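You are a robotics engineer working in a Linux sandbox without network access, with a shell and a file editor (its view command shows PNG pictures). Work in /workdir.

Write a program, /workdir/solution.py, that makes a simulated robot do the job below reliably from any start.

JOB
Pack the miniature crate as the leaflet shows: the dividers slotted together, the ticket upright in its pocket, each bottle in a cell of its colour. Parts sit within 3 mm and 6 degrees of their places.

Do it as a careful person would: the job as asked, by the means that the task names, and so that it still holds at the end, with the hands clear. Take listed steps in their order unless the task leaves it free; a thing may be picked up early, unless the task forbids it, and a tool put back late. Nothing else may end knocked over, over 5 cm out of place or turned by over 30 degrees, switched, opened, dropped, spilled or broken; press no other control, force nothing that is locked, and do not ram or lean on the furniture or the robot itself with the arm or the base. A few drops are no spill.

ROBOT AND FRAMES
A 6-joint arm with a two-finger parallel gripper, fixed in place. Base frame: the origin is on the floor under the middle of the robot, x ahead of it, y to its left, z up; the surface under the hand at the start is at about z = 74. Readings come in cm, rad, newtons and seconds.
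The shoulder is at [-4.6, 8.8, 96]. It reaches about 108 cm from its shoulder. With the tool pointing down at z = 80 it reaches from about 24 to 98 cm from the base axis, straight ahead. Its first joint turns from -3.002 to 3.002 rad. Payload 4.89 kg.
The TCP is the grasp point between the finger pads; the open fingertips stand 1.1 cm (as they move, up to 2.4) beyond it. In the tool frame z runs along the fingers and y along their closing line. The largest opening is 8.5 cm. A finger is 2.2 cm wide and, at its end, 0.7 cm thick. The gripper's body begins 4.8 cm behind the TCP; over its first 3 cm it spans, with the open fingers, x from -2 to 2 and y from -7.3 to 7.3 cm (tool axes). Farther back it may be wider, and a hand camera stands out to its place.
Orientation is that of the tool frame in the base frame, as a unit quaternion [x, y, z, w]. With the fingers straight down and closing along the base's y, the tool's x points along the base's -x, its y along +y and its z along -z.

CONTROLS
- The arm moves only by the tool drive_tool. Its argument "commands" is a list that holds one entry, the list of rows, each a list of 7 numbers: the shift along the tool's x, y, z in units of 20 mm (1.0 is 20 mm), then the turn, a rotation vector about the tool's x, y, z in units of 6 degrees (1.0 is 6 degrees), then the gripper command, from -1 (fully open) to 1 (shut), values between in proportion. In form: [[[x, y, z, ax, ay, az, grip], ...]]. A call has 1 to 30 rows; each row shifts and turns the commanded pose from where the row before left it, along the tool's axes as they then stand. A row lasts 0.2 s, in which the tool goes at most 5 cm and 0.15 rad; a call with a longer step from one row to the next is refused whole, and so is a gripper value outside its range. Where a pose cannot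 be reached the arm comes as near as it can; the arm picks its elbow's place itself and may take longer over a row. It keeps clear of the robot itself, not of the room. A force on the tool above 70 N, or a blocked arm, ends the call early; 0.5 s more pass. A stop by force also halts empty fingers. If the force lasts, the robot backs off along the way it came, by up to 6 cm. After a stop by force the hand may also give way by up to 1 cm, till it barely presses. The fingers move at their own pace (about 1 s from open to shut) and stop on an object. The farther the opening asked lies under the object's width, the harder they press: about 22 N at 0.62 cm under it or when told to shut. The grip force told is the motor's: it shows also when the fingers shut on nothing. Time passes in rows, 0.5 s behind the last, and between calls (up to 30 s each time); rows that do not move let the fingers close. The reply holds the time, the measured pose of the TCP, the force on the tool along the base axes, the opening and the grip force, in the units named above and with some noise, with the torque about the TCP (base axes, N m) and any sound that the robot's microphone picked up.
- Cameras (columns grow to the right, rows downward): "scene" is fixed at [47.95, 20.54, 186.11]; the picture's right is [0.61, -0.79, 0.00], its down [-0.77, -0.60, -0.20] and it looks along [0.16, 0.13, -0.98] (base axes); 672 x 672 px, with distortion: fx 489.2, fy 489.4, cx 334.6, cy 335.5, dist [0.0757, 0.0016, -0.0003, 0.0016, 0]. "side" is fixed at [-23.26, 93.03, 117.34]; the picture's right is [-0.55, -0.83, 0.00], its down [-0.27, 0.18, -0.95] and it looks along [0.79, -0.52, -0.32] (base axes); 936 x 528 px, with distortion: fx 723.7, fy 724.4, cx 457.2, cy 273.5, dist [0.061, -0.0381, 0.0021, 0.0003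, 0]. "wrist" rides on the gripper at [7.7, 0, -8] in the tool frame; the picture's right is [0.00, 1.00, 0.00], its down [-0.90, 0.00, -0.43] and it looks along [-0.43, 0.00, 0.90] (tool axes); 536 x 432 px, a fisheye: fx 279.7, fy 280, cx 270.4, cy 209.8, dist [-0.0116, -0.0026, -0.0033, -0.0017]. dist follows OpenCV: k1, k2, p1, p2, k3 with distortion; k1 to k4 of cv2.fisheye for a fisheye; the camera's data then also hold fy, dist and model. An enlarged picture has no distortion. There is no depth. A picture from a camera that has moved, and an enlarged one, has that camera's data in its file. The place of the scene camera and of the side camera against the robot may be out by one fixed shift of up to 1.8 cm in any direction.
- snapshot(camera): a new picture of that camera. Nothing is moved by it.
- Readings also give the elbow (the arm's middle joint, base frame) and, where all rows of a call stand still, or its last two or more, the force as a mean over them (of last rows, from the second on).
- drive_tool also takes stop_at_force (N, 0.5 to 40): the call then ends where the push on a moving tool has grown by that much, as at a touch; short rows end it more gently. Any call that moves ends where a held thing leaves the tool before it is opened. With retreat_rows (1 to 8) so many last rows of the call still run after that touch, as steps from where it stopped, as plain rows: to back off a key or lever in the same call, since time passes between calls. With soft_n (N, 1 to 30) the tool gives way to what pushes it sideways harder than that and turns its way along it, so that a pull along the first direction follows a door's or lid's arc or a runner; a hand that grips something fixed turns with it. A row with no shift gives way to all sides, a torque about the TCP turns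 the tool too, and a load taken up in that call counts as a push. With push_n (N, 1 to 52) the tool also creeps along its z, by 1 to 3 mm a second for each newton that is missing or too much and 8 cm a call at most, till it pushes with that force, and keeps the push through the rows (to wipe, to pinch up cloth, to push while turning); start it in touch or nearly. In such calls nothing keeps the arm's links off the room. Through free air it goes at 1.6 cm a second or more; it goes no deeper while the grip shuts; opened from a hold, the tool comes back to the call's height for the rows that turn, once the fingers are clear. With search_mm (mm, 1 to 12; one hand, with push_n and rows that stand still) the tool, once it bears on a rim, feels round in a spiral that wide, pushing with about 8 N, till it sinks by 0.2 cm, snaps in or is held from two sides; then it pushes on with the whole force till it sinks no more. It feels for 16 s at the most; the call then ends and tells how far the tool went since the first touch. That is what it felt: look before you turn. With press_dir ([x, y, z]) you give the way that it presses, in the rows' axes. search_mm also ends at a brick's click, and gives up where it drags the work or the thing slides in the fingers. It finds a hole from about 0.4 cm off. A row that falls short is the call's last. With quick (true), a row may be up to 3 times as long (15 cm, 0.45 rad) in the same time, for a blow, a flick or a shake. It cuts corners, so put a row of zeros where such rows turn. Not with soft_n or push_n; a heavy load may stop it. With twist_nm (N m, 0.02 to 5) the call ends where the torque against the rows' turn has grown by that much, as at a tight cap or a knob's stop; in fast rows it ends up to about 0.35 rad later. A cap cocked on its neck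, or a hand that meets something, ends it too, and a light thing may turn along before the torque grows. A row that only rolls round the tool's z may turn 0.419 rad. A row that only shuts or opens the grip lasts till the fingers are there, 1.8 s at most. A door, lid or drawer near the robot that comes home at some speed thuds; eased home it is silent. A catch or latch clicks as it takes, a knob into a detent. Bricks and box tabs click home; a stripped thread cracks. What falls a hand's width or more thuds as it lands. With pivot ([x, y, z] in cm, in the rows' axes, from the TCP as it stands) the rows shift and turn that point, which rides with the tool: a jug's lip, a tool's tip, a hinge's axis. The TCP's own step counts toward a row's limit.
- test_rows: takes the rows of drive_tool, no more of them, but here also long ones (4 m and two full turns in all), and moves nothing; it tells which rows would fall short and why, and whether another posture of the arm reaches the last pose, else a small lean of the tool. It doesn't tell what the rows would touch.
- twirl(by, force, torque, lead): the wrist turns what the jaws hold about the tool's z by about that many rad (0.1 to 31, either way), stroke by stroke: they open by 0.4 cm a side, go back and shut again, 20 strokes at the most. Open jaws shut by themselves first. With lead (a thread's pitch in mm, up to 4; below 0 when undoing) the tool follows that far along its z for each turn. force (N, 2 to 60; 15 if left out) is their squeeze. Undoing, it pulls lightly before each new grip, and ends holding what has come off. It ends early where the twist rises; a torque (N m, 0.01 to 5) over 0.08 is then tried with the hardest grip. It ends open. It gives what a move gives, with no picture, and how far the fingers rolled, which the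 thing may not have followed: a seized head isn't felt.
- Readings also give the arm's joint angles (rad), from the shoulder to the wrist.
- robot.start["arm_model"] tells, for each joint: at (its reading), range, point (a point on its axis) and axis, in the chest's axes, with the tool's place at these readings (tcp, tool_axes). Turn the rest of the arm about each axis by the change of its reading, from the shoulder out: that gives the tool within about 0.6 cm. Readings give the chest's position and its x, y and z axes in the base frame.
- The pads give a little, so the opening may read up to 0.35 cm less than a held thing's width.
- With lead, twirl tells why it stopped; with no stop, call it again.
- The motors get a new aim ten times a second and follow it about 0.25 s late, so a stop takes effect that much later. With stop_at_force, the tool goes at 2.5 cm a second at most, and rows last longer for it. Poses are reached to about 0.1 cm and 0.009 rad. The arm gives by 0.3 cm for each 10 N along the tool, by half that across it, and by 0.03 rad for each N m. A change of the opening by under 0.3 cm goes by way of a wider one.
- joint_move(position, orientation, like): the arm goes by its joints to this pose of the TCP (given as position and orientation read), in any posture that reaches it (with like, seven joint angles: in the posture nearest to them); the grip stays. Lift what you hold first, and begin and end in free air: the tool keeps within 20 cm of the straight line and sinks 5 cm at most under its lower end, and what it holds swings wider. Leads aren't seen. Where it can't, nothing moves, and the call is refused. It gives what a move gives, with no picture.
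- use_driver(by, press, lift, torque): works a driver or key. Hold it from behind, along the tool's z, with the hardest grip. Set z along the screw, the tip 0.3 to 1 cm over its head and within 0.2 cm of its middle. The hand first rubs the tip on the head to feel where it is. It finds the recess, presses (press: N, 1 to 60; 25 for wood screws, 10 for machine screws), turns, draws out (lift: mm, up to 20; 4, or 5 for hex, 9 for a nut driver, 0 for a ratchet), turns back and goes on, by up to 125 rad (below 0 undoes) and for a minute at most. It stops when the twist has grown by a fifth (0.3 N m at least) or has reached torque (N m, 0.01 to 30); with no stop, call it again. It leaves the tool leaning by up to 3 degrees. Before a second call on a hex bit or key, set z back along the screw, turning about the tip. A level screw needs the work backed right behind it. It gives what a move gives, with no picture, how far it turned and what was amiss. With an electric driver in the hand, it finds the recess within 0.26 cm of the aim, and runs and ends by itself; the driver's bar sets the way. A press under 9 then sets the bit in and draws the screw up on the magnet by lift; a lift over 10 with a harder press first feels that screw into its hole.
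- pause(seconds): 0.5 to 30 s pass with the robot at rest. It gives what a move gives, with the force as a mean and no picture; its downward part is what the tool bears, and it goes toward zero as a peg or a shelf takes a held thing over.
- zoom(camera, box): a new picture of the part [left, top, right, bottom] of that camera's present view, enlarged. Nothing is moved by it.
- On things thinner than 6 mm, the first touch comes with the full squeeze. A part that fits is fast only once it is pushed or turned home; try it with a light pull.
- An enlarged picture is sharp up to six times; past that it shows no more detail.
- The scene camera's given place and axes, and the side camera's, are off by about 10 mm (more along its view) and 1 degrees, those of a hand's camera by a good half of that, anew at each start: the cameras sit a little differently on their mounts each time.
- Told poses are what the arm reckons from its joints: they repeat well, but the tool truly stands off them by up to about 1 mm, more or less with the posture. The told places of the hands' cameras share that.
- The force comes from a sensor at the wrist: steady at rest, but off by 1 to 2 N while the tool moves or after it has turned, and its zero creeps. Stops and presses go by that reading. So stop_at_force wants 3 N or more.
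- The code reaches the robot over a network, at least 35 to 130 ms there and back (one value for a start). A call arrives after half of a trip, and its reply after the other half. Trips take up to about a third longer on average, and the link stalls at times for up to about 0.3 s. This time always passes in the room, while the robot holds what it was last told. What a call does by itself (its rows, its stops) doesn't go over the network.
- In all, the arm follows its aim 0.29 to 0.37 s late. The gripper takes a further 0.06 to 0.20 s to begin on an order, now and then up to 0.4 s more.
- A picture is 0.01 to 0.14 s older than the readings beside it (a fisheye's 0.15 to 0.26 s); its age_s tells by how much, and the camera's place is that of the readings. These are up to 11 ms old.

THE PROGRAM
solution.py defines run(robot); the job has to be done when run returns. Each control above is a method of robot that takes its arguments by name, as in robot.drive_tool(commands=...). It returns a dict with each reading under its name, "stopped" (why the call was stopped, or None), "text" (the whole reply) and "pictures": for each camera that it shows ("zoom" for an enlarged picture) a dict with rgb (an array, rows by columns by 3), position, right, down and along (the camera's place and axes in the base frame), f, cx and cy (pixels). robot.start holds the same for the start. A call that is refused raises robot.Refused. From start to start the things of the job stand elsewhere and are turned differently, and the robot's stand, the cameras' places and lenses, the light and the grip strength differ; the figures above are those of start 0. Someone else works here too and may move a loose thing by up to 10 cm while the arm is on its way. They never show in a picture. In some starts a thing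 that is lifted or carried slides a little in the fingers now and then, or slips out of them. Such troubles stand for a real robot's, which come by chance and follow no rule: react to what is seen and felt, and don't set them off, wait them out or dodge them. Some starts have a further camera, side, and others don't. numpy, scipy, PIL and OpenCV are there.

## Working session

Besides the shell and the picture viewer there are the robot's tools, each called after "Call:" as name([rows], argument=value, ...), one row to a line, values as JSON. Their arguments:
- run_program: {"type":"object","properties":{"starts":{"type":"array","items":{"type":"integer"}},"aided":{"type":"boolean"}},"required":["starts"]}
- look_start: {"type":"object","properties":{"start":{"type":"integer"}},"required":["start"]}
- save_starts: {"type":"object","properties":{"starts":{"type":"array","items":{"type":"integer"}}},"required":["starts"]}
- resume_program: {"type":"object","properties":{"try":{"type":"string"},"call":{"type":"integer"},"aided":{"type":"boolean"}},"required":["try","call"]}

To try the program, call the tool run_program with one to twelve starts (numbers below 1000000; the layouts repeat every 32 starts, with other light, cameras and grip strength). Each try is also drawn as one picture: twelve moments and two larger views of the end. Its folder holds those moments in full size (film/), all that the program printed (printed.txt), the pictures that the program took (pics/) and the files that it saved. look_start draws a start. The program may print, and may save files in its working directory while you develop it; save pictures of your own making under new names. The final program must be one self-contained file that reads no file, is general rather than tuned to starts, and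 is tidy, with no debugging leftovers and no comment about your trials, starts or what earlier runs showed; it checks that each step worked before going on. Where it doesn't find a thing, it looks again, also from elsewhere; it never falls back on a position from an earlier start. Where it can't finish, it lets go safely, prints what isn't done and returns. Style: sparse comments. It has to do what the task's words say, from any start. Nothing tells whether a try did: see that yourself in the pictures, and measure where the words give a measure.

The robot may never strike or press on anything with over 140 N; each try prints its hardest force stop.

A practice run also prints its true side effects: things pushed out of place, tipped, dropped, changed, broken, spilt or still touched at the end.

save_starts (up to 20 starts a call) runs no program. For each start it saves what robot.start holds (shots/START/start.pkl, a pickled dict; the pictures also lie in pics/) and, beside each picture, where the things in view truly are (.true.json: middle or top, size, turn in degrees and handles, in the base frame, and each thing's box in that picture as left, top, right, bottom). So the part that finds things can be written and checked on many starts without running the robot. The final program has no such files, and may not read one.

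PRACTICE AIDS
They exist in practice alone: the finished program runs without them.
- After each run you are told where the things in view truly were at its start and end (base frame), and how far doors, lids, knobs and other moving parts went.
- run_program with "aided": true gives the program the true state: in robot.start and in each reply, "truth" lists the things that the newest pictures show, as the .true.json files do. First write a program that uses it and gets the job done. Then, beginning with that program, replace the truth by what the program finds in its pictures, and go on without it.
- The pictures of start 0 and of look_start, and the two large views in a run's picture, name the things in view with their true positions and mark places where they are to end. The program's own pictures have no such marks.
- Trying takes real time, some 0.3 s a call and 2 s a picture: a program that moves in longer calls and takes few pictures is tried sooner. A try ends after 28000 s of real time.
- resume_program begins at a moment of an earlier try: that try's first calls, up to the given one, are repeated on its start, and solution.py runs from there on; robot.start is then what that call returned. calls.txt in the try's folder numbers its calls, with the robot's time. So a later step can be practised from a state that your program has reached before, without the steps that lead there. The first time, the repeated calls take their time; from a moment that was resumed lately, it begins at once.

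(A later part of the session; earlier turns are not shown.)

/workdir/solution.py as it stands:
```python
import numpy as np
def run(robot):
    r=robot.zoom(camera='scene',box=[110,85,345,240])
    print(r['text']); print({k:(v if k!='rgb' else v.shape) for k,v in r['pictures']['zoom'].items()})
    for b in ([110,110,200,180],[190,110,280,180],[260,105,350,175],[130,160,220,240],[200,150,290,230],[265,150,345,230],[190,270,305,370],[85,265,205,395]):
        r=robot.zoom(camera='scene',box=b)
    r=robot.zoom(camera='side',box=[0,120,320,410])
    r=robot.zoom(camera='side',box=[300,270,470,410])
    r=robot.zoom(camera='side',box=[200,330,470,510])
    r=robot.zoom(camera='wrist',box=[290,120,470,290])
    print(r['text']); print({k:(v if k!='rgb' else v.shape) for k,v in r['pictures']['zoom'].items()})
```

```bash
cd /workdir; ls -R runs/002_start0; cat runs/002_start0/calls.txt; python3 -c "
import cv2,numpy as np,glob
f=sorted(glob.glob('runs/002_start0/pics/*zoom.png'))
ims=[cv2.imread(x) for x in f]
print([i.shape for i in ims])
ims=[cv2.resize(i,(672,672)) for i in ims]
cv2.imwrite('v/a.png',np.vstack([np.hstack(ims[1:4]),np.hstack(ims[4:7])]))
cv2.imwrite('v/b.png',np.vstack([np.hstack(ims[7:9]),np.hstack(ims[10:12])]))
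"
```

```text
runs/002_start0:
calls.txt
film
film.png
pics
printed.txt
solution.py

runs/002_start0/film:
00_0s.png
01_0s.png
02_0s.png
03_0s.png
04_0s.png
05_0s.png
06_1s.png
07_1s.png
08_1s.png
09_1s.png
10_1s.png
11_1s.png

runs/002_start0/pics:
000_scene.json
000_scene.png
000_side.json
000_side.png
000_wrist.json
000_wrist.png
001_zoom.json
001_zoom.png
002_zoom.json
002_zoom.png
003_zoom.json
003_zoom.png
004_zoom.json
004_zoom.png
005_zoom.json
005_zoom.png
006_zoom.json
006_zoom.png
007_zoom.json
007_zoom.png
008_zoom.json
008_zoom.png
009_zoom.json
009_zoom.png
010_zoom.json
010_zoom.png
011_zoom.json
011_zoom.png
012_zoom.json
012_zoom.png
013_zoom.json
013_zoom.png
1 0.1 s zoom
2 0.2 s zoom
3 0.3 s zoom
4 0.4 s zoom
5 0.5 s zoom
6 0.6 s zoom
7 0.6 s zoom
8 0.7 s zoom
9 0.8 s zoom
10 0.9 s zoom
11 1.0 s zoom
12 1.1 s zoom
13 1.2 s zoom
[(672, 672, 3), (672, 672, 3), (672, 672, 3), (672, 672, 3), (672, 672, 3), (672, 672, 3), (672, 672, 3), (672, 672, 3), (672, 672, 3), (526, 936, 3), (526, 936, 3), (526, 936, 3), (536, 536, 3)]
```

View /workdir/v/a.png

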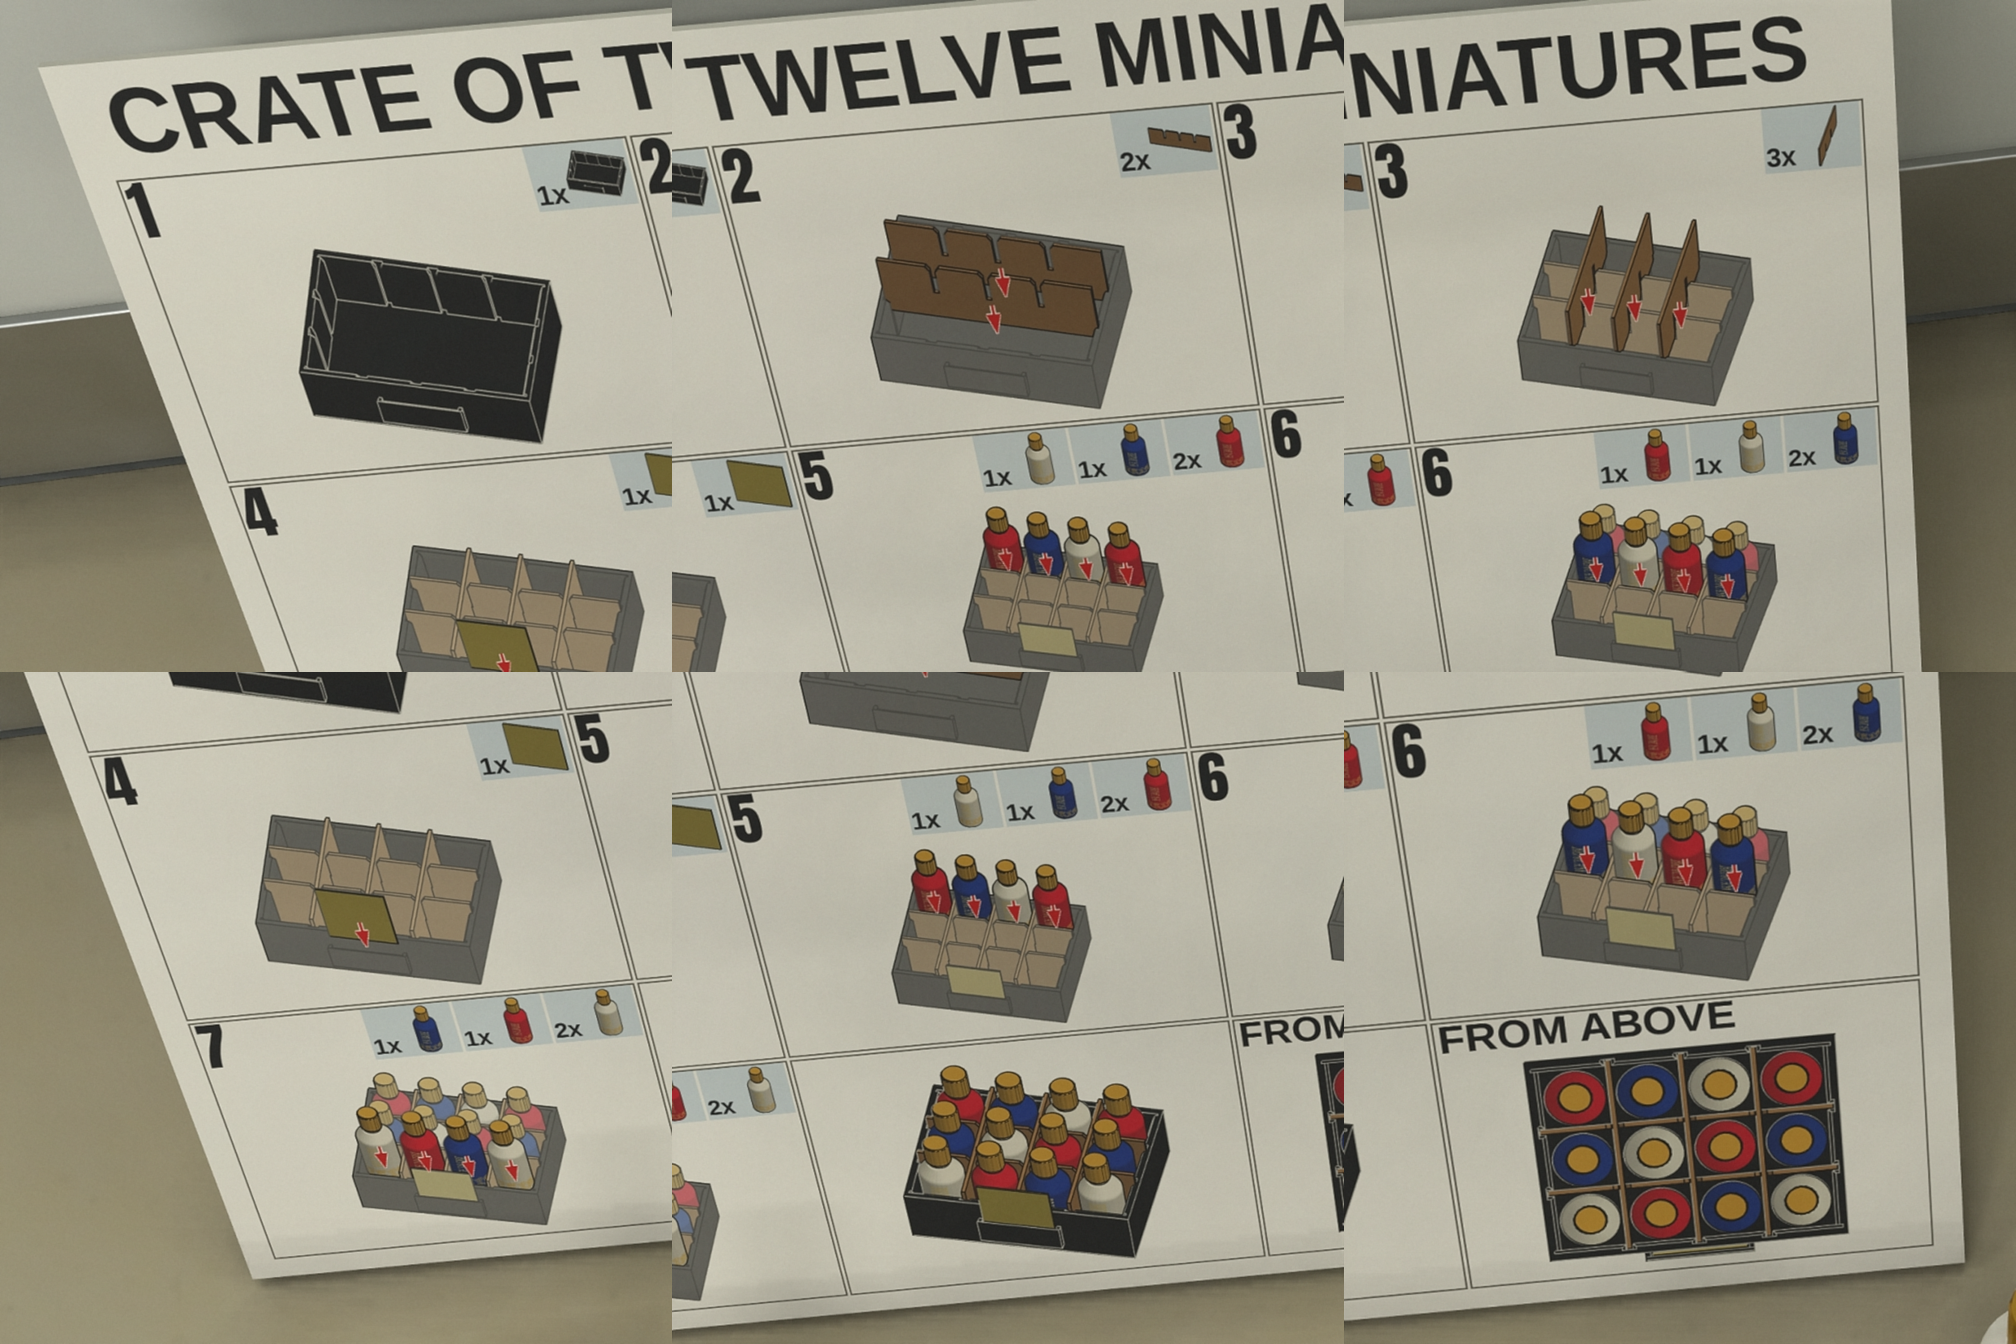

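View /workdir/v/b.png

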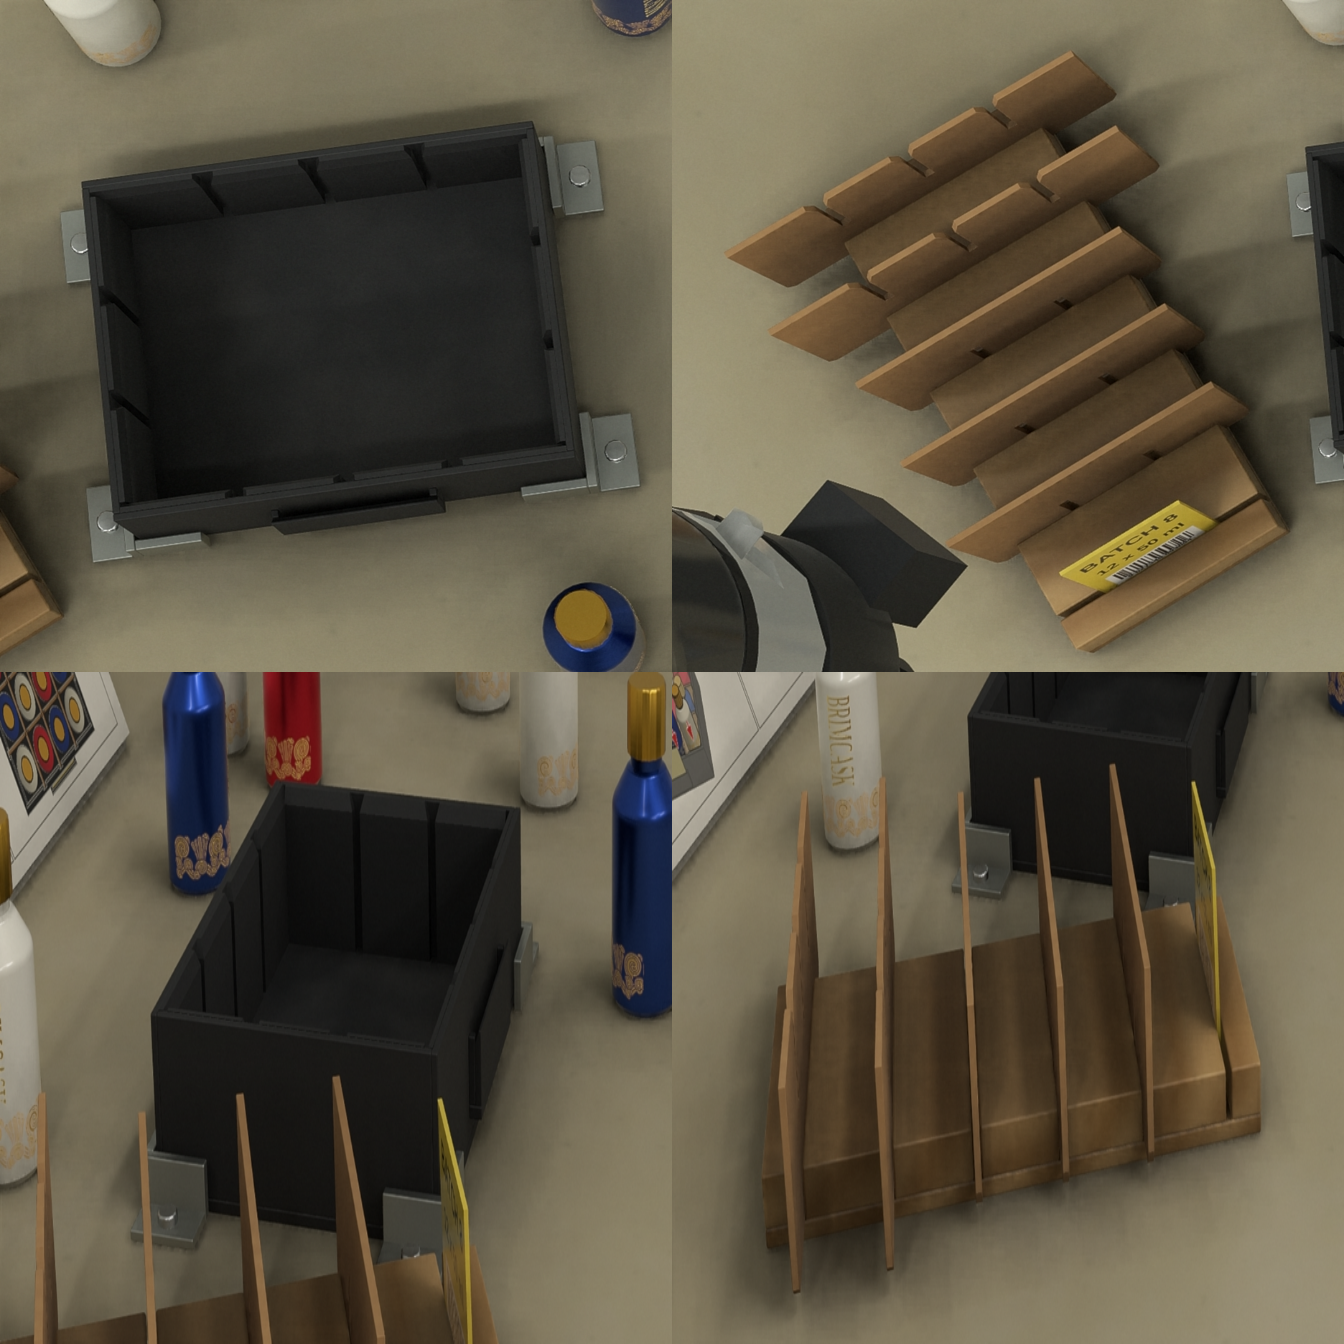

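```bash
mkdir -p /workdir/dev; cd /workdir/dev; cat > lib0.py <<'E'
import numpy as np, cv2, pickle
from scipy.spatial.transform import Rotation as Rot
UP=np.array([0,0,1.0])
R_DOWN=np.diag([-1.0,1.0,-1.0])
def rotv(v): return Rot.from_rotvec(v).as_matrix()
def logr(R): return Rot.from_matrix(R).as_rotvec()
def tool(yaw,lean=0.0): return rotv([0,0,yaw])@R_DOWN@rotv([0,lean,0])
def grip_cmd(w): return float(np.clip(1-2*w/8.5,-1,1))
class Cam:
    def __init__(s,pic):
        s.rgb=pic.get('rgb'); s.p=np.array(pic['position'],float)
        s.R=Rot.from_matrix(np.array([pic['right'],pic['down'],pic['along']],float).T).as_matrix()
        s.f=np.array([pic['f'],pic.get('fy',pic['f'])]); s.c=np.array([pic['cx'],pic['cy']])
        s.dist=np.array(pic.get('dist',[0]*5),float); s.fish=pic.get('model')=='fisheye'
    def project(s,P):
        q=(np.asarray(P,float)-s.p)@s.R
        if s.fish:
            r=np.hypot(q[...,0],q[...,1])+1e-12; t=np.arctan2(r,q[...,2]); k=s.dist; t2=t*t
            xy=q[...,:2]*(t*(1+t2*(k[0]+t2*(k[1]+t2*(k[2]+t2*k[3]))))/r)[...,None]
        else:
            x,y=q[...,0]/q[...,2],q[...,1]/q[...,2]; k=s.dist; r2=x*x+y*y; g=1+r2*(k[0]+r2*(k[1]+r2*k[4]))
            xy=np.stack([x*g+2*k[2]*x*y+k[3]*(r2+2*x*x),y*g+k[2]*(r2+2*y*y)+2*k[3]*x*y],-1)
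        return xy*s.f+s.c
    def rays(s,uv):
        uv=np.asarray(uv,float).reshape(-1,1,2); K=np.array([[s.f[0],0,s.c[0]],[0,s.f[1],s.c[1]],[0,0,1]])
        xy=(cv2.fisheye.undistortPoints(uv,K,s.dist[:4]) if s.fish else cv2.undistortPoints(uv,K,s.dist)).reshape(-1,2)
        d=np.c_[xy,np.ones(len(xy))]@s.R.T
        return d/np.linalg.norm(d,axis=1,keepdims=True)
    def on_plane(s,uv,z):
        d=s.rays(uv); return s.p+d*((z-s.p[2])/d[:,2])[:,None]
class Arm:
    def __init__(s,robot):
        s.robot=robot; s.take(robot.start); s.grip=-1.0; s.saved=[]
    def take(s,r):
        s.r=r; s.p=np.array(r['position'],float); s.R=Rot.from_quat(r['orientation']).as_matrix(); return r
    def rows(s,p,R,speed=4.0,turn=0.13):
        d=np.asarray(p,float)-s.p; w=logr(s.R.T@R)
        n=int(max(2,np.ceil(1.25*max(np.linalg.norm(d)/speed,np.linalg.norm(w)/turn))+1))
        v=np.minimum(np.minimum(np.arange(n)+1,n-np.arange(n)),max(1,n//5+1)).astype(float); v/=v.sum()
        out=[];Rc=s.R
        for a in v:
            out.append([*(Rc.T@d*a/2),*(w*a/np.radians(6)),s.grip]); Rc=Rc@rotv(w*a)
        return out
    def go(s,p,R=None,speed=4.0,**kw):
        R=s.R if R is None else R
        rows=s.rows(p,R,speed)
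        for i in range(0,len(rows),30):
            r=s.take(s.robot.drive_tool(commands=[[[float(x) for x in q] for q in rows[i:i+30]]],**kw))
            if r['stopped']: break
        print('go',np.round(p,2),'err',np.round(s.p-p,2),np.round(logr(R.T@s.R),4),'F',r['wrist_force'],'T',r['wrist_torque'],'w',r['width'],r['finger_force'],'t',r['clock'],r['stopped'],list(r.get('pictures',{})))
        return r
    def set(s,w):
        s.grip=grip_cmd(w); r=s.take(s.robot.drive_tool(commands=[[[0,0,0,0,0,0,s.grip]]]))
        print('grip',w,r['width'],r['finger_force'],r['wrist_force'],r['clock']); return r
    def snap(s,cam='wrist'):
        r=s.robot.snapshot(camera=cam); return Cam(r['pictures'][cam])
    def zoom(s,box,cam='wrist'):
        r=s.robot.zoom(camera=cam,box=[int(b) for b in box]); return Cam(r['pictures']['zoom'])
E
cd ..; python3 -c "
import sys; sys.path.insert(0,'dev')
from lib0 import *
s=pickle.load(open('shots/0/start.pkl','rb'))
c=Cam(s['pictures']['scene'])
import json
z=Cam(json.load(open('runs/002_start0/pics/008_zoom.json')))
P=z.on_plane([[82,183],[532,122],[578,445],[115,511]],80.4); print(P,P.mean(0),np.linalg.norm(P-np.roll(P,1,0),axis=1), np.degrees(np.arctan2(*(P[1]-P[0])[1::-1])))
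"
cat dev/lib0.py - > solution.py <<'E'
def run(robot):
    a=Arm(robot)
    C=np.array([53.5,49.0,0]); yaw=np.radians(45)
    a.go([45,48,105],tool(yaw))
    print(a.r['text'])
    for dy,h in ((0,100),(90,100),(-90,100),(170,100),(0,90),(90,90),(-90,90)):
        R=tool(yaw+np.radians(dy))
        p=C+[0,0,h]-R[:,0]*(3 if h>95 else 0)
        a.go(p,R); a.go(p,R)
        print(a.r['joint angles'])
        c=a.snap()
        u=c.project(C+[0,0,79]); k=140 if h>95 else 190
        a.zoom([max(0,u[0]-k),max(0,u[1]-k),min(536,u[0]+k),min(432,u[1]+k)])
    a.go(C+[0,0,100],tool(yaw))
    for w in (0,0.3,1,2,3,4,6):
        a.set(w); a.snap()
E
```

```text
[[55.01281171 63.01552747 80.4       ]
 [67.46524364 50.96999088 80.4       ]
 [58.70402573 41.61442633 80.4       ]
 [46.13966972 53.67886387 80.4       ]] [56.8304377  52.31970214 80.4       ] [12.88044782 17.32506892 12.81739159 17.41877421] -44.04844182811639
```

```bash
cd /workdir; sed -i 's/C=np.array(\[53.5,49.0,0\])/C=np.array([56.8,52.3,0])/' solution.py
```

```text
(no output)
```

Call:
run_program(starts=[0])

```text
start 0: the program ran to its end; ended at 55 s after 46 calls; force stops 0; side effects: none; picture: runs/003_start0/film.png
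truly, at the start (base frame, cm): long divider middle [41.2, 72.3, 77.6], turned -21.0 degrees; long divider middle [42.6, 76.1, 77.6], turned -21.0 degrees; short divider middle [37.0, 61.1, 77.6], turned -21.0 degrees; short divider middle [38.4, 64.8, 77.6], turned -21.0 degrees; short divider middle [39.8, 68.6, 77.6], turned -21.0 degrees; batch ticket middle [35.7, 57.4, 77.9], turned -21.0 degrees; round red miniature middle [89.4, 32.8, 78.9], turned 159.0 degrees; round blue miniature middle [73.4, 51.8, 78.9], turned -11.0 degrees; round white miniature middle [78.9, 29.4, 78.9], turned -180.0 degrees; round red miniature middle [78.5, 43.3, 78.9], turned 129.0 degrees; round blue miniature middle [55.0, 28.8, 78.9], turned 65.0 degrees; round white miniature middle [84.3, 45.5, 78.9], turned 46.0 degrees; round red miniature middle [60.2, 15.7, 78.9], turned -170.0 degrees; round blue miniature middle [80.5, 17.8, 78.9], turned -119.0 degrees; round white miniature middle [68.2, 31.3, 78.9], turned 4.0 degrees; round red miniature middle [100.3, 43.3, 78.9], turned 10.0 degrees
truly, at the end (base frame, cm): long divider middle [41.2, 72.3, 77.6], turned -21.0 degrees; long divider middle [42.6, 76.1, 77.6], turned -21.0 degrees; short divider middle [37.0, 61.1, 77.6], turned -21.0 degrees; short divider middle [38.4, 64.8, 77.6], turned -21.0 degrees; short divider middle [39.8, 68.6, 77.6], turned -21.0 degrees; batch ticket middle [35.7, 57.4, 77.9], turned -21.0 degrees; round red miniature middle [89.4, 32.8, 78.9], turned 159.0 degrees; round blue miniature middle [73.4, 51.8, 78.9], turned -11.0 degrees; round white miniature middle [78.9, 29.4, 78.9], turned -180.0 degrees; round red miniature middle [78.5, 43.3, 78.9], turned 129.0 degrees;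 round blue miniature middle [55.0, 28.8, 78.9], turned 65.0 degrees; round white miniature middle [84.3, 45.5, 78.9], turned 46.0 degrees; round red miniature middle [60.2, 15.7, 78.9], turned -170.0 degrees; round blue miniature middle [80.5, 17.8, 78.9], turned -119.0 degrees; round white miniature middle [68.2, 31.3, 78.9], turned 4.0 degrees; round red miniature middle [100.3, 43.3, 78.9], turned 10.0 degrees
 0.9, 0.0] T [-0.11, -0.13, -0.07] w 8.51 0.1 t 5.8 None []
[0.621, 0.654, 0.0, 1.059, 1.716, 1.571, -0.164]
go [ 54.68  54.42 100.  ] err [-0.04 -0.   -0.02] [0.0008 0.0018 0.0031] F [-1.9, 3.2, -0.4] T [-0.43, -0.33, -0.15] w 8.51 0.0 t 10.0 None []
go [ 54.68  54.42 100.  ] err [-0.05  0.01 -0.02] [ 0.0008  0.0018 -0.0058] F [-1.6, 2.9, -0.2] T [-0.36, -0.27, -0.16] w 8.51 0.0 t 11.2 None []
[0.658, 0.578, 0.0, 1.183, 1.763, 1.573, -1.703]
go [ 58.92  50.18 100.  ] err [-2.73  2.7  -0.02] [-0.0087 -0.0089  1.8051] F [-1.9, 2.7, -0.1] T [-0.36, -0.33, -0.15] w 8.51 0.2 t 16.3 None []
go [ 58.92  50.18 100.  ] err [-2.8   2.79 -0.01] [-0.0087 -0.0089  1.8051] F [-1.8, 2.9, 0.2] T [-0.36, -0.32, -0.15] w 8.51 0.0 t 17.4 None []
[0.632, 0.578, 0.0, 1.183, 1.761, 1.581, -3.061]
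go [ 54.34  50.58 100.  ] err [1.26 1.95 0.06] [-0.0107  0.0008  0.0598] F [-1.3, 4.2, 0.2] T [-0.58, -0.24, -0.15] w 8.51 0.1 t 18.5 None []
go [ 54.34  50.58 100.  ] err [0.87 1.72 0.06] [-0.0177  0.0028  0.0598] F [-1.6, 3.1, 0.4] T [-0.4, -0.27, -0.15] w 8.51 0.0 t 19.4 None []
[0.634, 0.552, 0.0, 1.225, 1.777, 1.59, -3.058]
go [56.8 52.3 90. ] err [ 0.05  0.01 -0.09] [-0.0008  0.0018 -0.0031] F [-0.8, 1.5, 0.0] T [-0.2, -0.16, -0.05] w 8.51 0.2 t 26.1 None []
go [56.8 52.3 90. ] err [-0.04 -0.04  0.05] [-0.0008  0.0018  0.0058] F [-1.3, 1.3, -0.2] T [-0.18, -0.22, -0.08] w 8.51 0.1 t 27.2 None []
[0.616, 0.649, 0.0, 1.33, 1.977, 1.573, -0.166]
go [56.8 52.3 90. ] err [-0.04 -0.05  0.06] [ 0.0052  0.0022 -0.0014] F [-1.1, 3.7, 0.4] T [-0.49, -0.21, -0.15] w 8.51 0.1 t 31.5 None []
go [56.8 52.3 90. ] err [ 0.07  0.02 -0.03] [-0.0045 -0.0003 -0.0014] F [-1.6, 2.4, 0.3] T [-0.3, -0.29, -0.14] w 8.51 0.0 t 32.6 None []
[0.614, 0.653, 0.0, 1.325, 1.976, 1.571, -1.742]
go [56.8 52.3 90. ] err [-0.22  0.35 -0.05] [-0.0104 -0.0131  1.8094] F [-0.5, 2.7, 0.1] T [-0.34, -0.14, -0.15] w 8.51 0.0 t 37.8 None []
go [56.8 52.3 90. ] err [-0.26  0.43 -0.04] [-0.0104 -0.0131  1.8094] F [-1.7, 3.0, 0.1] T [-0.37, -0.32, -0.15] w 8.51 0.0 t 38.9 None []
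[0.627, 0.654, 0.0, 1.323, 1.977, 1.585, -3.061]
go [ 56.8  52.3 100. ] err [-0.08  0.02  0.  ] [0.     0.     0.0014] F [-1.1, 0.6, 0.3] T [-0.06, -0.19, -0.07] w 8.51 0.0 t 45.6 None []
grip 0 0.0 17.6 [-0.9, 1.1, 0.2] 47.7
grip 0.3 0.18 0.0 [-0.8, 1.2, 0.3] 48.9
grip 1 1.0 0.1 [-1.0, 1.5, 0.4] 50.1
grip 2 2.0 0.0 [-1.0, 1.7, 0.5] 51.3
grip 3 3.0 0.1 [-0.8, 1.7, 0.2] 52.5
grip 4 4.0 0.1 [-0.9, 1.8, 0.1] 53.9
grip 6 5.99 0.0 [-1.0, 1.7, 0.1] 55.3
```

```bash
cd /workdir; head -30 runs/003_start0/printed.txt; ls runs/003_start0/pics | grep png; python3 -c "
import cv2,numpy as np,glob
f=sorted(glob.glob('runs/003_start0/pics/*zoom.png'))
ims=[cv2.imread(x) for x in f]
print([i.shape for i in ims])
g=lambda i:(255*(i/255.)**0.6).astype('uint8')
ims=[g(cv2.resize(i,(536,536))) for i in ims]
cv2.imwrite('v/a.png',np.vstack([np.hstack(ims[0:3]),np.hstack(ims[4:7])]))
f=sorted(glob.glob('runs/003_start0/pics/*wrist.png'))
ims=[g(cv2.imread(x)) for x in f]
cv2.imwrite('v/b.png',np.vstack([np.hstack([ims[1],ims[5],ims[8]]),np.hstack([ims[9],ims[11],ims[12]])]))
"
```

```text
go [ 45  48 105] err [ 0.03 -0.03 -0.04] [-0.0015  0.0037 -0.0005] F [-0.5, 1.4, -0.2] T [-0.19, -0.12, -0.06] w 8.51 0.1 t 2.5 None []
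clock: 2.5
position: [45.03, 47.97, 104.96]
orientation: [-0.383, 0.924, 0.0, -0.002]
wrist_force: [-0.5, 1.4, -0.2]
wrist_torque: [-0.19, -0.12, -0.06]
width: 8.51
finger_force: 0.1
joint angles: [0.668, 0.286, 0.0, 1.478, 1.761, 1.569, -0.117]
elbow: [14.99, 7.99, 136.81]
joints allow a turn about the tool's z of: [3.142, -2.793]
chest position: [-0.0, -0.01, 96.0]
chest axes: [[1.0, 0.0, 0.0], [0.0, 1.0, 0.0], [0.0, 0.0, 1.0]]
go [ 58.92  54.42 100.  ] err [-0.    0.05  0.1 ] [ 0.0008 -0.0018 -0.0005] F [-0.9, 0.8, 0.2] T [-0.1, -0.16, -0.07] w 8.51 0.0 t 4.6 None []
go [ 58.92  54.42 100.  ] err [ 0.05 -0.03 -0.02] [-0.0011 -0.0026 -0.0005] F [-0.6, 0.9, 0.0] T [-0.11, -0.13, -0.07] w 8.51 0.1 t 5.8 None []
[0.621, 0.654, 0.0, 1.059, 1.716, 1.571, -0.164]
go [ 54.68  54.42 100.  ] err [-0.04 -0.   -0.02] [0.0008 0.0018 0.0031] F [-1.9, 3.2, -0.4] T [-0.43, -0.33, -0.15] w 8.51 0.0 t 10.0 None []
go [ 54.68  54.42 100.  ] err [-0.05  0.01 -0.02] [ 0.0008  0.0018 -0.0058] F [-1.6, 2.9, -0.2] T [-0.36, -0.27, -0.16] w 8.51 0.0 t 11.2 None []
[0.658, 0.578, 0.0, 1.183, 1.763, 1.573, -1.703]
go [ 58.92  50.18 100.  ] err [-2.73  2.7  -0.02] [-0.0087 -0.0089  1.8051] F [-1.9, 2.7, -0.1] T [-0.36, -0.33, -0.15] w 8.51 0.2 t 16.3 None []
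go [ 58.92  50.18 100.  ] err [-2.8   2.79 -0.01] [-0.0087 -0.0089  1.8051] F [-1.8, 2.9, 0.2] T [-0.36, -0.32, -0.15] w 8.51 0.0 t 17.4 None []
[0.632, 0.578, 0.0, 1.183, 1.761, 1.581, -3.061]
go [ 54.34  50.58 100.  ] err [1.26 1.95 0.06] [-0.0107  0.0008  0.0598] F [-1.3, 4.2, 0.2] T [-0.58, -0.24, -0.15] w 8.51 0.1 t 18.5 None []
go [ 54.34  50.58 100.  ] err [0.87 1.72 0.06] [-0.0177  0.0028  0.0598] F [-1.6, 3.1, 0.4] T [-0.4, -0.27, -0.15] w 8.51 0.0 t 19.4 None []
[0.634, 0.552, 0.0, 1.225, 1.777, 1.59, -3.058]
go [56.8 52.3 90. ] err [ 0.05  0.01 -0.09] [-0.0008  0.0018 -0.0031] F [-0.8, 1.5, 0.0] T [-0.2, -0.16, -0.05] w 8.51 0.2 t 26.1 None []
go [56.8 52.3 90. ] err [-0.04 -0.04  0.05] [-0.0008  0.0018  0.0058] F [-1.3, 1.3, -0.2] T [-0.18, -0.22, -0.08] w 8.51 0.1 t 27.2 None []
[0.616, 0.649, 0.0, 1.33, 1.977, 1.573, -0.166]
go [56.8 52.3 90. ] err [-0.04 -0.05  0.06] [ 0.0052  0.0022 -0.0014] F [-1.1, 3.7, 0.4] T [-0.49, -0.21, -0.15] w 8.51 0.1 t 31.5 None []
go [56.8 52.3 90. ] err [ 0.07  0.02 -0.03] [-0.0045 -0.0003 -0.0014] F [-1.6, 2.4, 0.3] T [-0.3, -0.29, -0.14] w 8.51 0.0 t 32.6 None []
000_scene.png
000_side.png
000_wrist.png
005_wrist.png
006_zoom.png
010_wrist.png
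011_zoom.png
016_wrist.png
017_zoom.png
020_wrist.png
021_zoom.png
025_wrist.png
026_zoom.png
030_wrist.png
031_zoom.png
036_wrist.png
037_zoom.png
041_wrist.png
043_wrist.png
045_wrist.png
048_wrist.png
050_wrist.png
052_wrist.png
054_wrist.png
[(536, 536, 3), (536, 536, 3), (536, 536, 3), (536, 536, 3), (536, 536, 3), (536, 536, 3), (536, 536, 3)]
```

View /workdir/v/a.png

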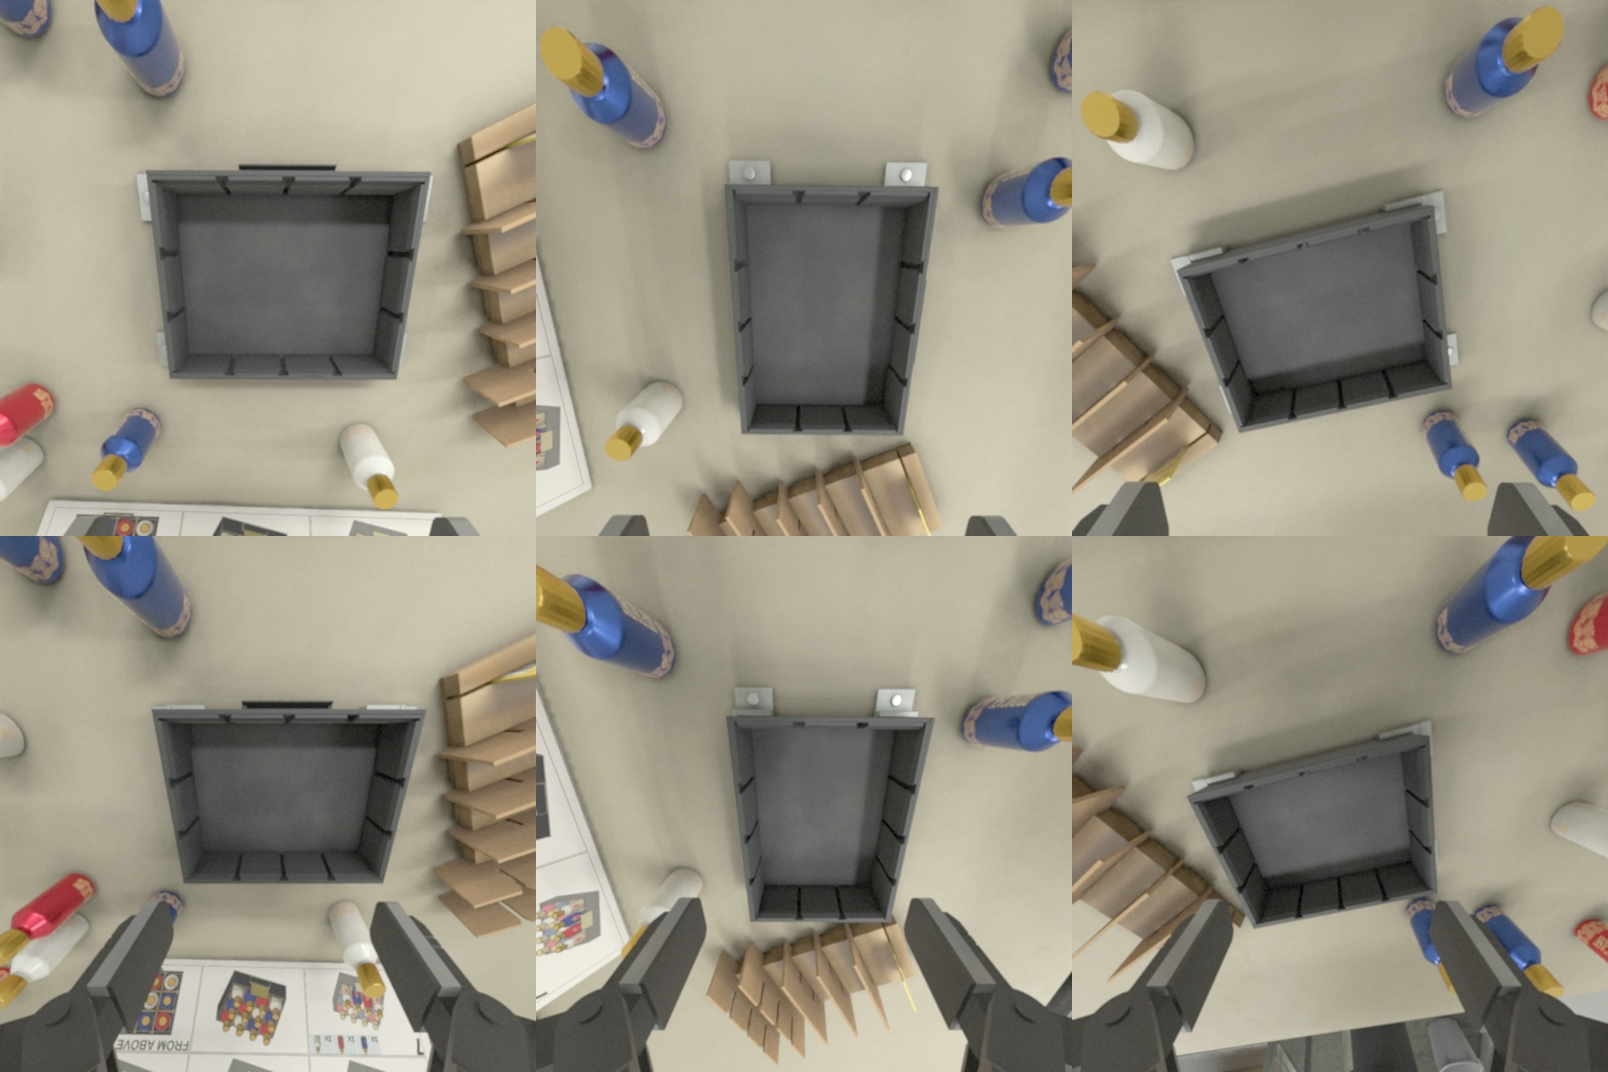

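View /workdir/v/b.png

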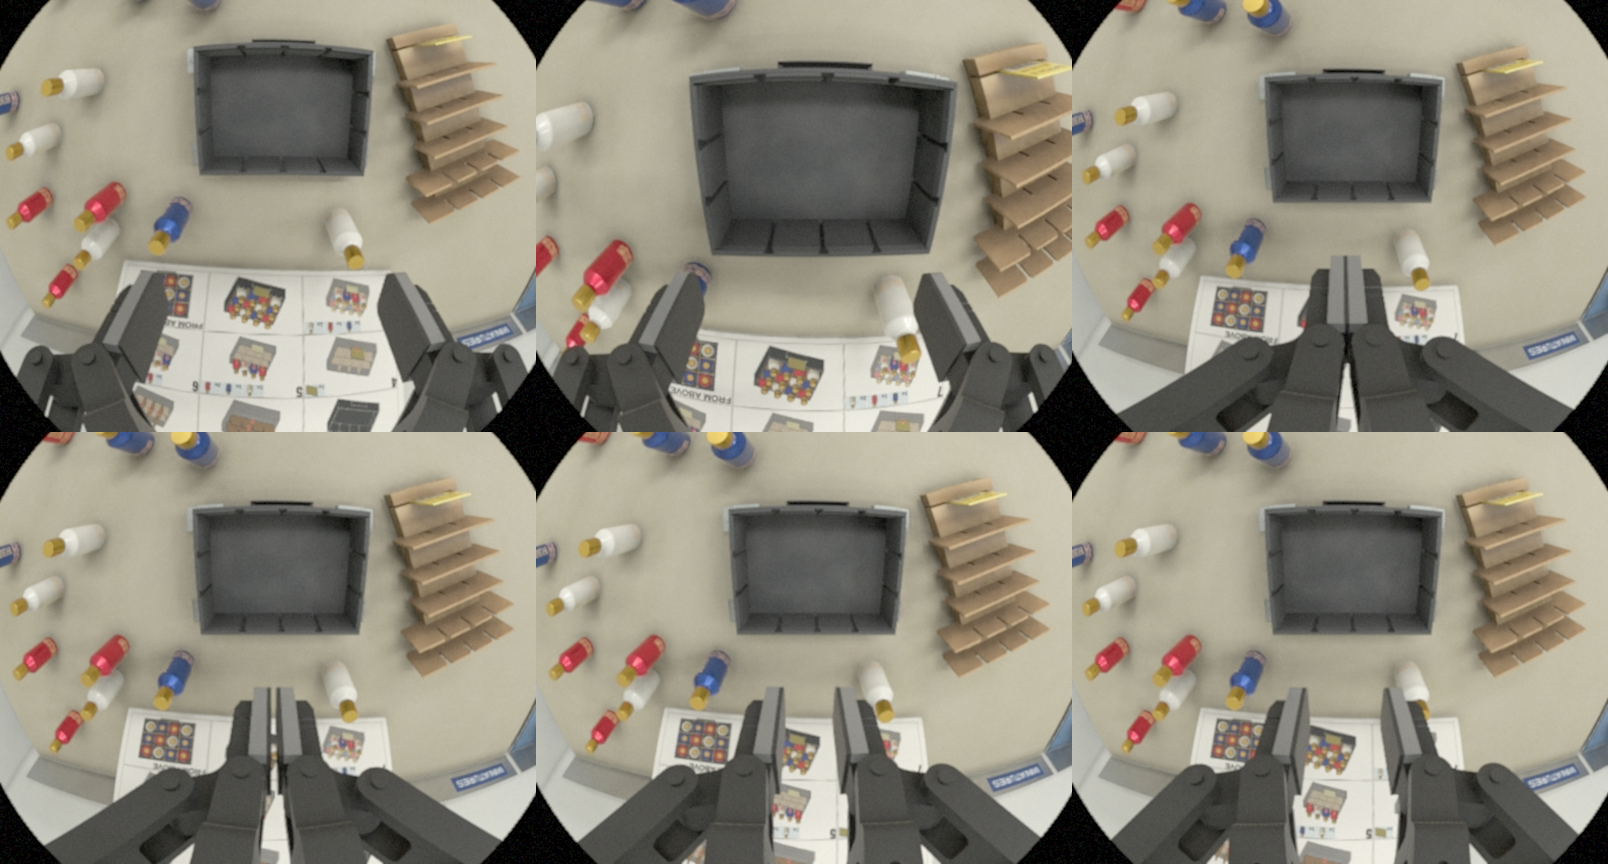

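```bash
cd /workdir; cat dev/lib0.py - > solution.py <<'E'
def run(robot):
    a=Arm(robot)
    C=np.array([56.8,52.3,0]); yaw=np.radians(45)
    a.go([50,50,100],tool(yaw))
    def row(*rows,**kw):
        r=a.take(robot.drive_tool(commands=[[list(map(float,x))+[-1] for x in rows]],**kw))
        print(rows[0],len(rows),r['position'],r['orientation'],r['joint angles'],r['wrist_force'],r['clock'])
    for i in range(3): row([0]*6)
    for i in range(8): row([0.01,0,0,0,0,0])
    for i in range(6): row([-0.01,0,0,0,0,0])
    for i in range(8): row([0,0,0,0,0,0.02])
    for i in range(6): row([0,0,0,0,0,-0.02])
    for i in range(3):
        row([0,1,0,0,0,0],[0,1,0,0,0,0]); row([0,-1,0,0,0,0],[0,-1,0,0,0,0])
    for i in range(3):
        row([0,0,0,0,0,1],[0,0,0,0,0,1]); row([0,0,0,0,0,-1],[0,0,0,0,0,-1])
    X=np.array([np.cos(yaw-np.pi/2),np.sin(yaw-np.pi/2),0]); Y=np.array([np.cos(yaw),np.sin(yaw),0])
    def look(P,dy,h,back,k=45):
        R=tool(yaw+np.radians(dy))
        a.go(np.array([P[0],P[1],h])-R[:,0]*back,R)
        c=a.snap(); u=c.project(P)
        a.zoom([u[0]-k,u[1]-k,u[0]+k,u[1]+k]); return c
    look(C-6.6*Y+[0,0,79],0,88,5,70)
    look(C-6.6*Y+[0,0,79],90,88,0,70)
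    look(C+8.3*X+2.1*Y+[0,0,80],-90,87,0)
    look(C+6.3*Y+[0,0,80],0,87,0)
    look(C+6.3*Y+[0,0,80],0,87,7.7)
    look(C+6.3*Y+8.3*X+[0,0,80],0,87,7.7)
    look(C-6.6*Y+[0,0,77],0,88,-4,70)
E
```

```text
(no output)
```

Call:
run_program(starts=[0])

```text
start 0: the program ran to its end; ended at 69 s after 66 calls; force stops 0; side effects: none; picture: runs/004_start0/film.png
truly, at the start (base frame, cm): long divider middle [41.2, 72.3, 77.6], turned -21.0 degrees; long divider middle [42.6, 76.1, 77.6], turned -21.0 degrees; short divider middle [37.0, 61.1, 77.6], turned -21.0 degrees; short divider middle [38.4, 64.8, 77.6], turned -21.0 degrees; short divider middle [39.8, 68.6, 77.6], turned -21.0 degrees; batch ticket middle [35.7, 57.4, 77.9], turned -21.0 degrees; round red miniature middle [89.4, 32.8, 78.9], turned 159.0 degrees; round blue miniature middle [73.4, 51.8, 78.9], turned -11.0 degrees; round white miniature middle [78.9, 29.4, 78.9], turned -180.0 degrees; round red miniature middle [78.5, 43.3, 78.9], turned 129.0 degrees; round blue miniature middle [55.0, 28.8, 78.9], turned 65.0 degrees; round white miniature middle [84.3, 45.5, 78.9], turned 46.0 degrees; round red miniature middle [60.2, 15.7, 78.9], turned -170.0 degrees; round blue miniature middle [80.5, 17.8, 78.9], turned -119.0 degrees; round white miniature middle [68.2, 31.3, 78.9], turned 4.0 degrees; round red miniature middle [100.3, 43.3, 78.9], turned 10.0 degrees
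truly, at the end (base frame, cm): long divider middle [41.2, 72.3, 77.6], turned -21.0 degrees; long divider middle [42.6, 76.1, 77.6], turned -21.0 degrees; short divider middle [37.0, 61.1, 77.6], turned -21.0 degrees; short divider middle [38.4, 64.8, 77.6], turned -21.0 degrees; short divider middle [39.8, 68.6, 77.6], turned -21.0 degrees; batch ticket middle [35.7, 57.4, 77.9], turned -21.0 degrees; round red miniature middle [89.4, 32.8, 78.9], turned 159.0 degrees; round blue miniature middle [73.4, 51.8, 78.9], turned -11.0 degrees; round white miniature middle [78.9, 29.4, 78.9], turned -180.0 degrees; round red miniature middle [78.5, 43.3, 78.9], turned 129.0 degrees; round blue miniature middle [55.0, 28.8, 78.9], turned 65.0 degrees; round white miniature middle [84.3, 45.5, 78.9], turned 46.0 degrees; round red miniature middle [60.2, 15.7, 78.9], turned -170.0 degrees; round blue miniature middle [80.5, 17.8, 78.9], turned -119.0 degrees; round white miniature middle [68.2, 31.3, 78.9], turned 4.0 degrees; round red miniature middle [100.3, 43.3, 78.9], turned 10.0 degrees
0.419, 0.0, 1.428, 1.848, 1.564, -0.14] [-1.3, 1.5, -0.2] 33.2
[0, 1, 0, 0, 0, 0] 2 [47.2, 52.77, 99.92] [-0.381, 0.925, 0.002, 0.001] [0.705, 0.431, 0.0, 1.412, 1.847, 1.567, -0.079] [-0.6, 1.0, -0.1] 34.3
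[0, -1, 0, 0, 0, 0] 2 [49.92, 49.93, 100.01] [-0.382, 0.924, 0.003, 0.001] [0.644, 0.419, 0.0, 1.426, 1.848, 1.564, -0.14] [-0.7, 1.3, -0.3] 35.4
[0, 1, 0, 0, 0, 0] 2 [47.13, 52.78, 99.93] [-0.381, 0.925, 0.002, 0.001] [0.705, 0.429, 0.0, 1.414, 1.847, 1.567, -0.077] [-0.4, 1.0, 0.2] 36.5
[0, -1, 0, 0, 0, 0] 2 [49.97, 49.95, 99.96] [-0.382, 0.924, 0.003, 0.001] [0.644, 0.421, 0.0, 1.426, 1.85, 1.564, -0.14] [-0.7, 0.9, -0.3] 37.7
[0, 0, 0, 0, 0, 1] 2 [49.98, 49.95, 99.96] [-0.282, 0.959, 0.001, 0.001] [0.646, 0.421, 0.0, 1.426, 1.85, 1.569, 0.073] [-1.3, 1.1, 0.1] 38.8
[0, 0, 0, 0, 0, -1] 2 [49.98, 49.95, 99.96] [-0.381, 0.925, 0.002, 0.001] [0.646, 0.421, 0.0, 1.424, 1.85, 1.567, -0.136] [-0.6, 1.7, -0.2] 39.9
[0, 0, 0, 0, 0, 1] 2 [49.97, 49.95, 99.96] [-0.282, 0.959, 0.001, 0.001] [0.646, 0.421, 0.0, 1.426, 1.85, 1.569, 0.073] [-1.1, 1.1, -0.3] 41.0
[0, 0, 0, 0, 0, -1] 2 [49.98, 49.95, 99.97] [-0.379, 0.925, 0.002, 0.001] [0.644, 0.421, 0.0, 1.424, 1.85, 1.567, -0.134] [-1.2, 1.7, 0.3] 42.1
[0, 0, 0, 0, 0, 1] 2 [49.97, 49.95, 99.96] [-0.281, 0.96, 0.002, 0.001] [0.646, 0.421, 0.0, 1.426, 1.85, 1.569, 0.075] [-0.3, 1.0, 0.1] 43.2
[0, 0, 0, 0, 0, -1] 2 [49.98, 49.95, 99.97] [-0.38, 0.925, 0.002, 0.001] [0.644, 0.421, 0.0, 1.424, 1.848, 1.567, -0.133] [-1.5, 1.1, 0.0] 44.4
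go [55.67 51.17 88.  ] err [-0.05 -0.04 -0.02] [ 0.0048  0.0041 -0.0005] F [-0.9, 1.6, 0.4] T [-0.21, -0.17, -0.06] w 8.51 0.1 t 46.3 None []
go [52.13 47.63 88.  ] err [ 0.04 -0.   -0.03] [ 0.0026  0.0011 -0.004 ] F [-1.0, 3.4, -0.1] T [-0.45, -0.17, -0.14] w 8.51 0.0 t 50.6 None []
go [64.15 47.92 87.  ] err [-7.35  0.03  0.5 ] [-5.0000e-04 -7.3000e-03  1.8691e+00] F [-1.5, 2.7, 0.2] T [-0.35, -0.28, -0.14] w 8.51 0.0 t 55.5 None []
go [61.25 56.75 87.  ] err [-0.07  0.02  0.08] [ 0.0018  0.0008 -0.0094] F [-1.2, 1.0, 0.1] T [-0.13, -0.2, -0.07] w 8.51 0.0 t 62.2 None []
go [66.7 62.2 87. ] err [ 0.04 -0.05 -0.04] [-0.0045  0.0003 -0.0005] F [-0.2, 1.2, -0.5] T [-0.15, -0.08, -0.05] w 8.51 0.0 t 64.0 None []
go [72.57 56.33 87.  ] err [ 0.05  0.02 -0.01] [-0.0045  0.0003 -0.0005] F [-1.2, 1.5, 0.3] T [-0.21, -0.2, -0.06] w 8.51 0.0 t 65.7 None []
go [49.3 44.8 88. ] err [-0.   -0.02 -0.11] [ 0.006  -0.004  -0.0005] F [-1.0, 1.2, 0.0] T [-0.14, -0.16, -0.06] w 8.51 0.0 t 68.5 None []
```

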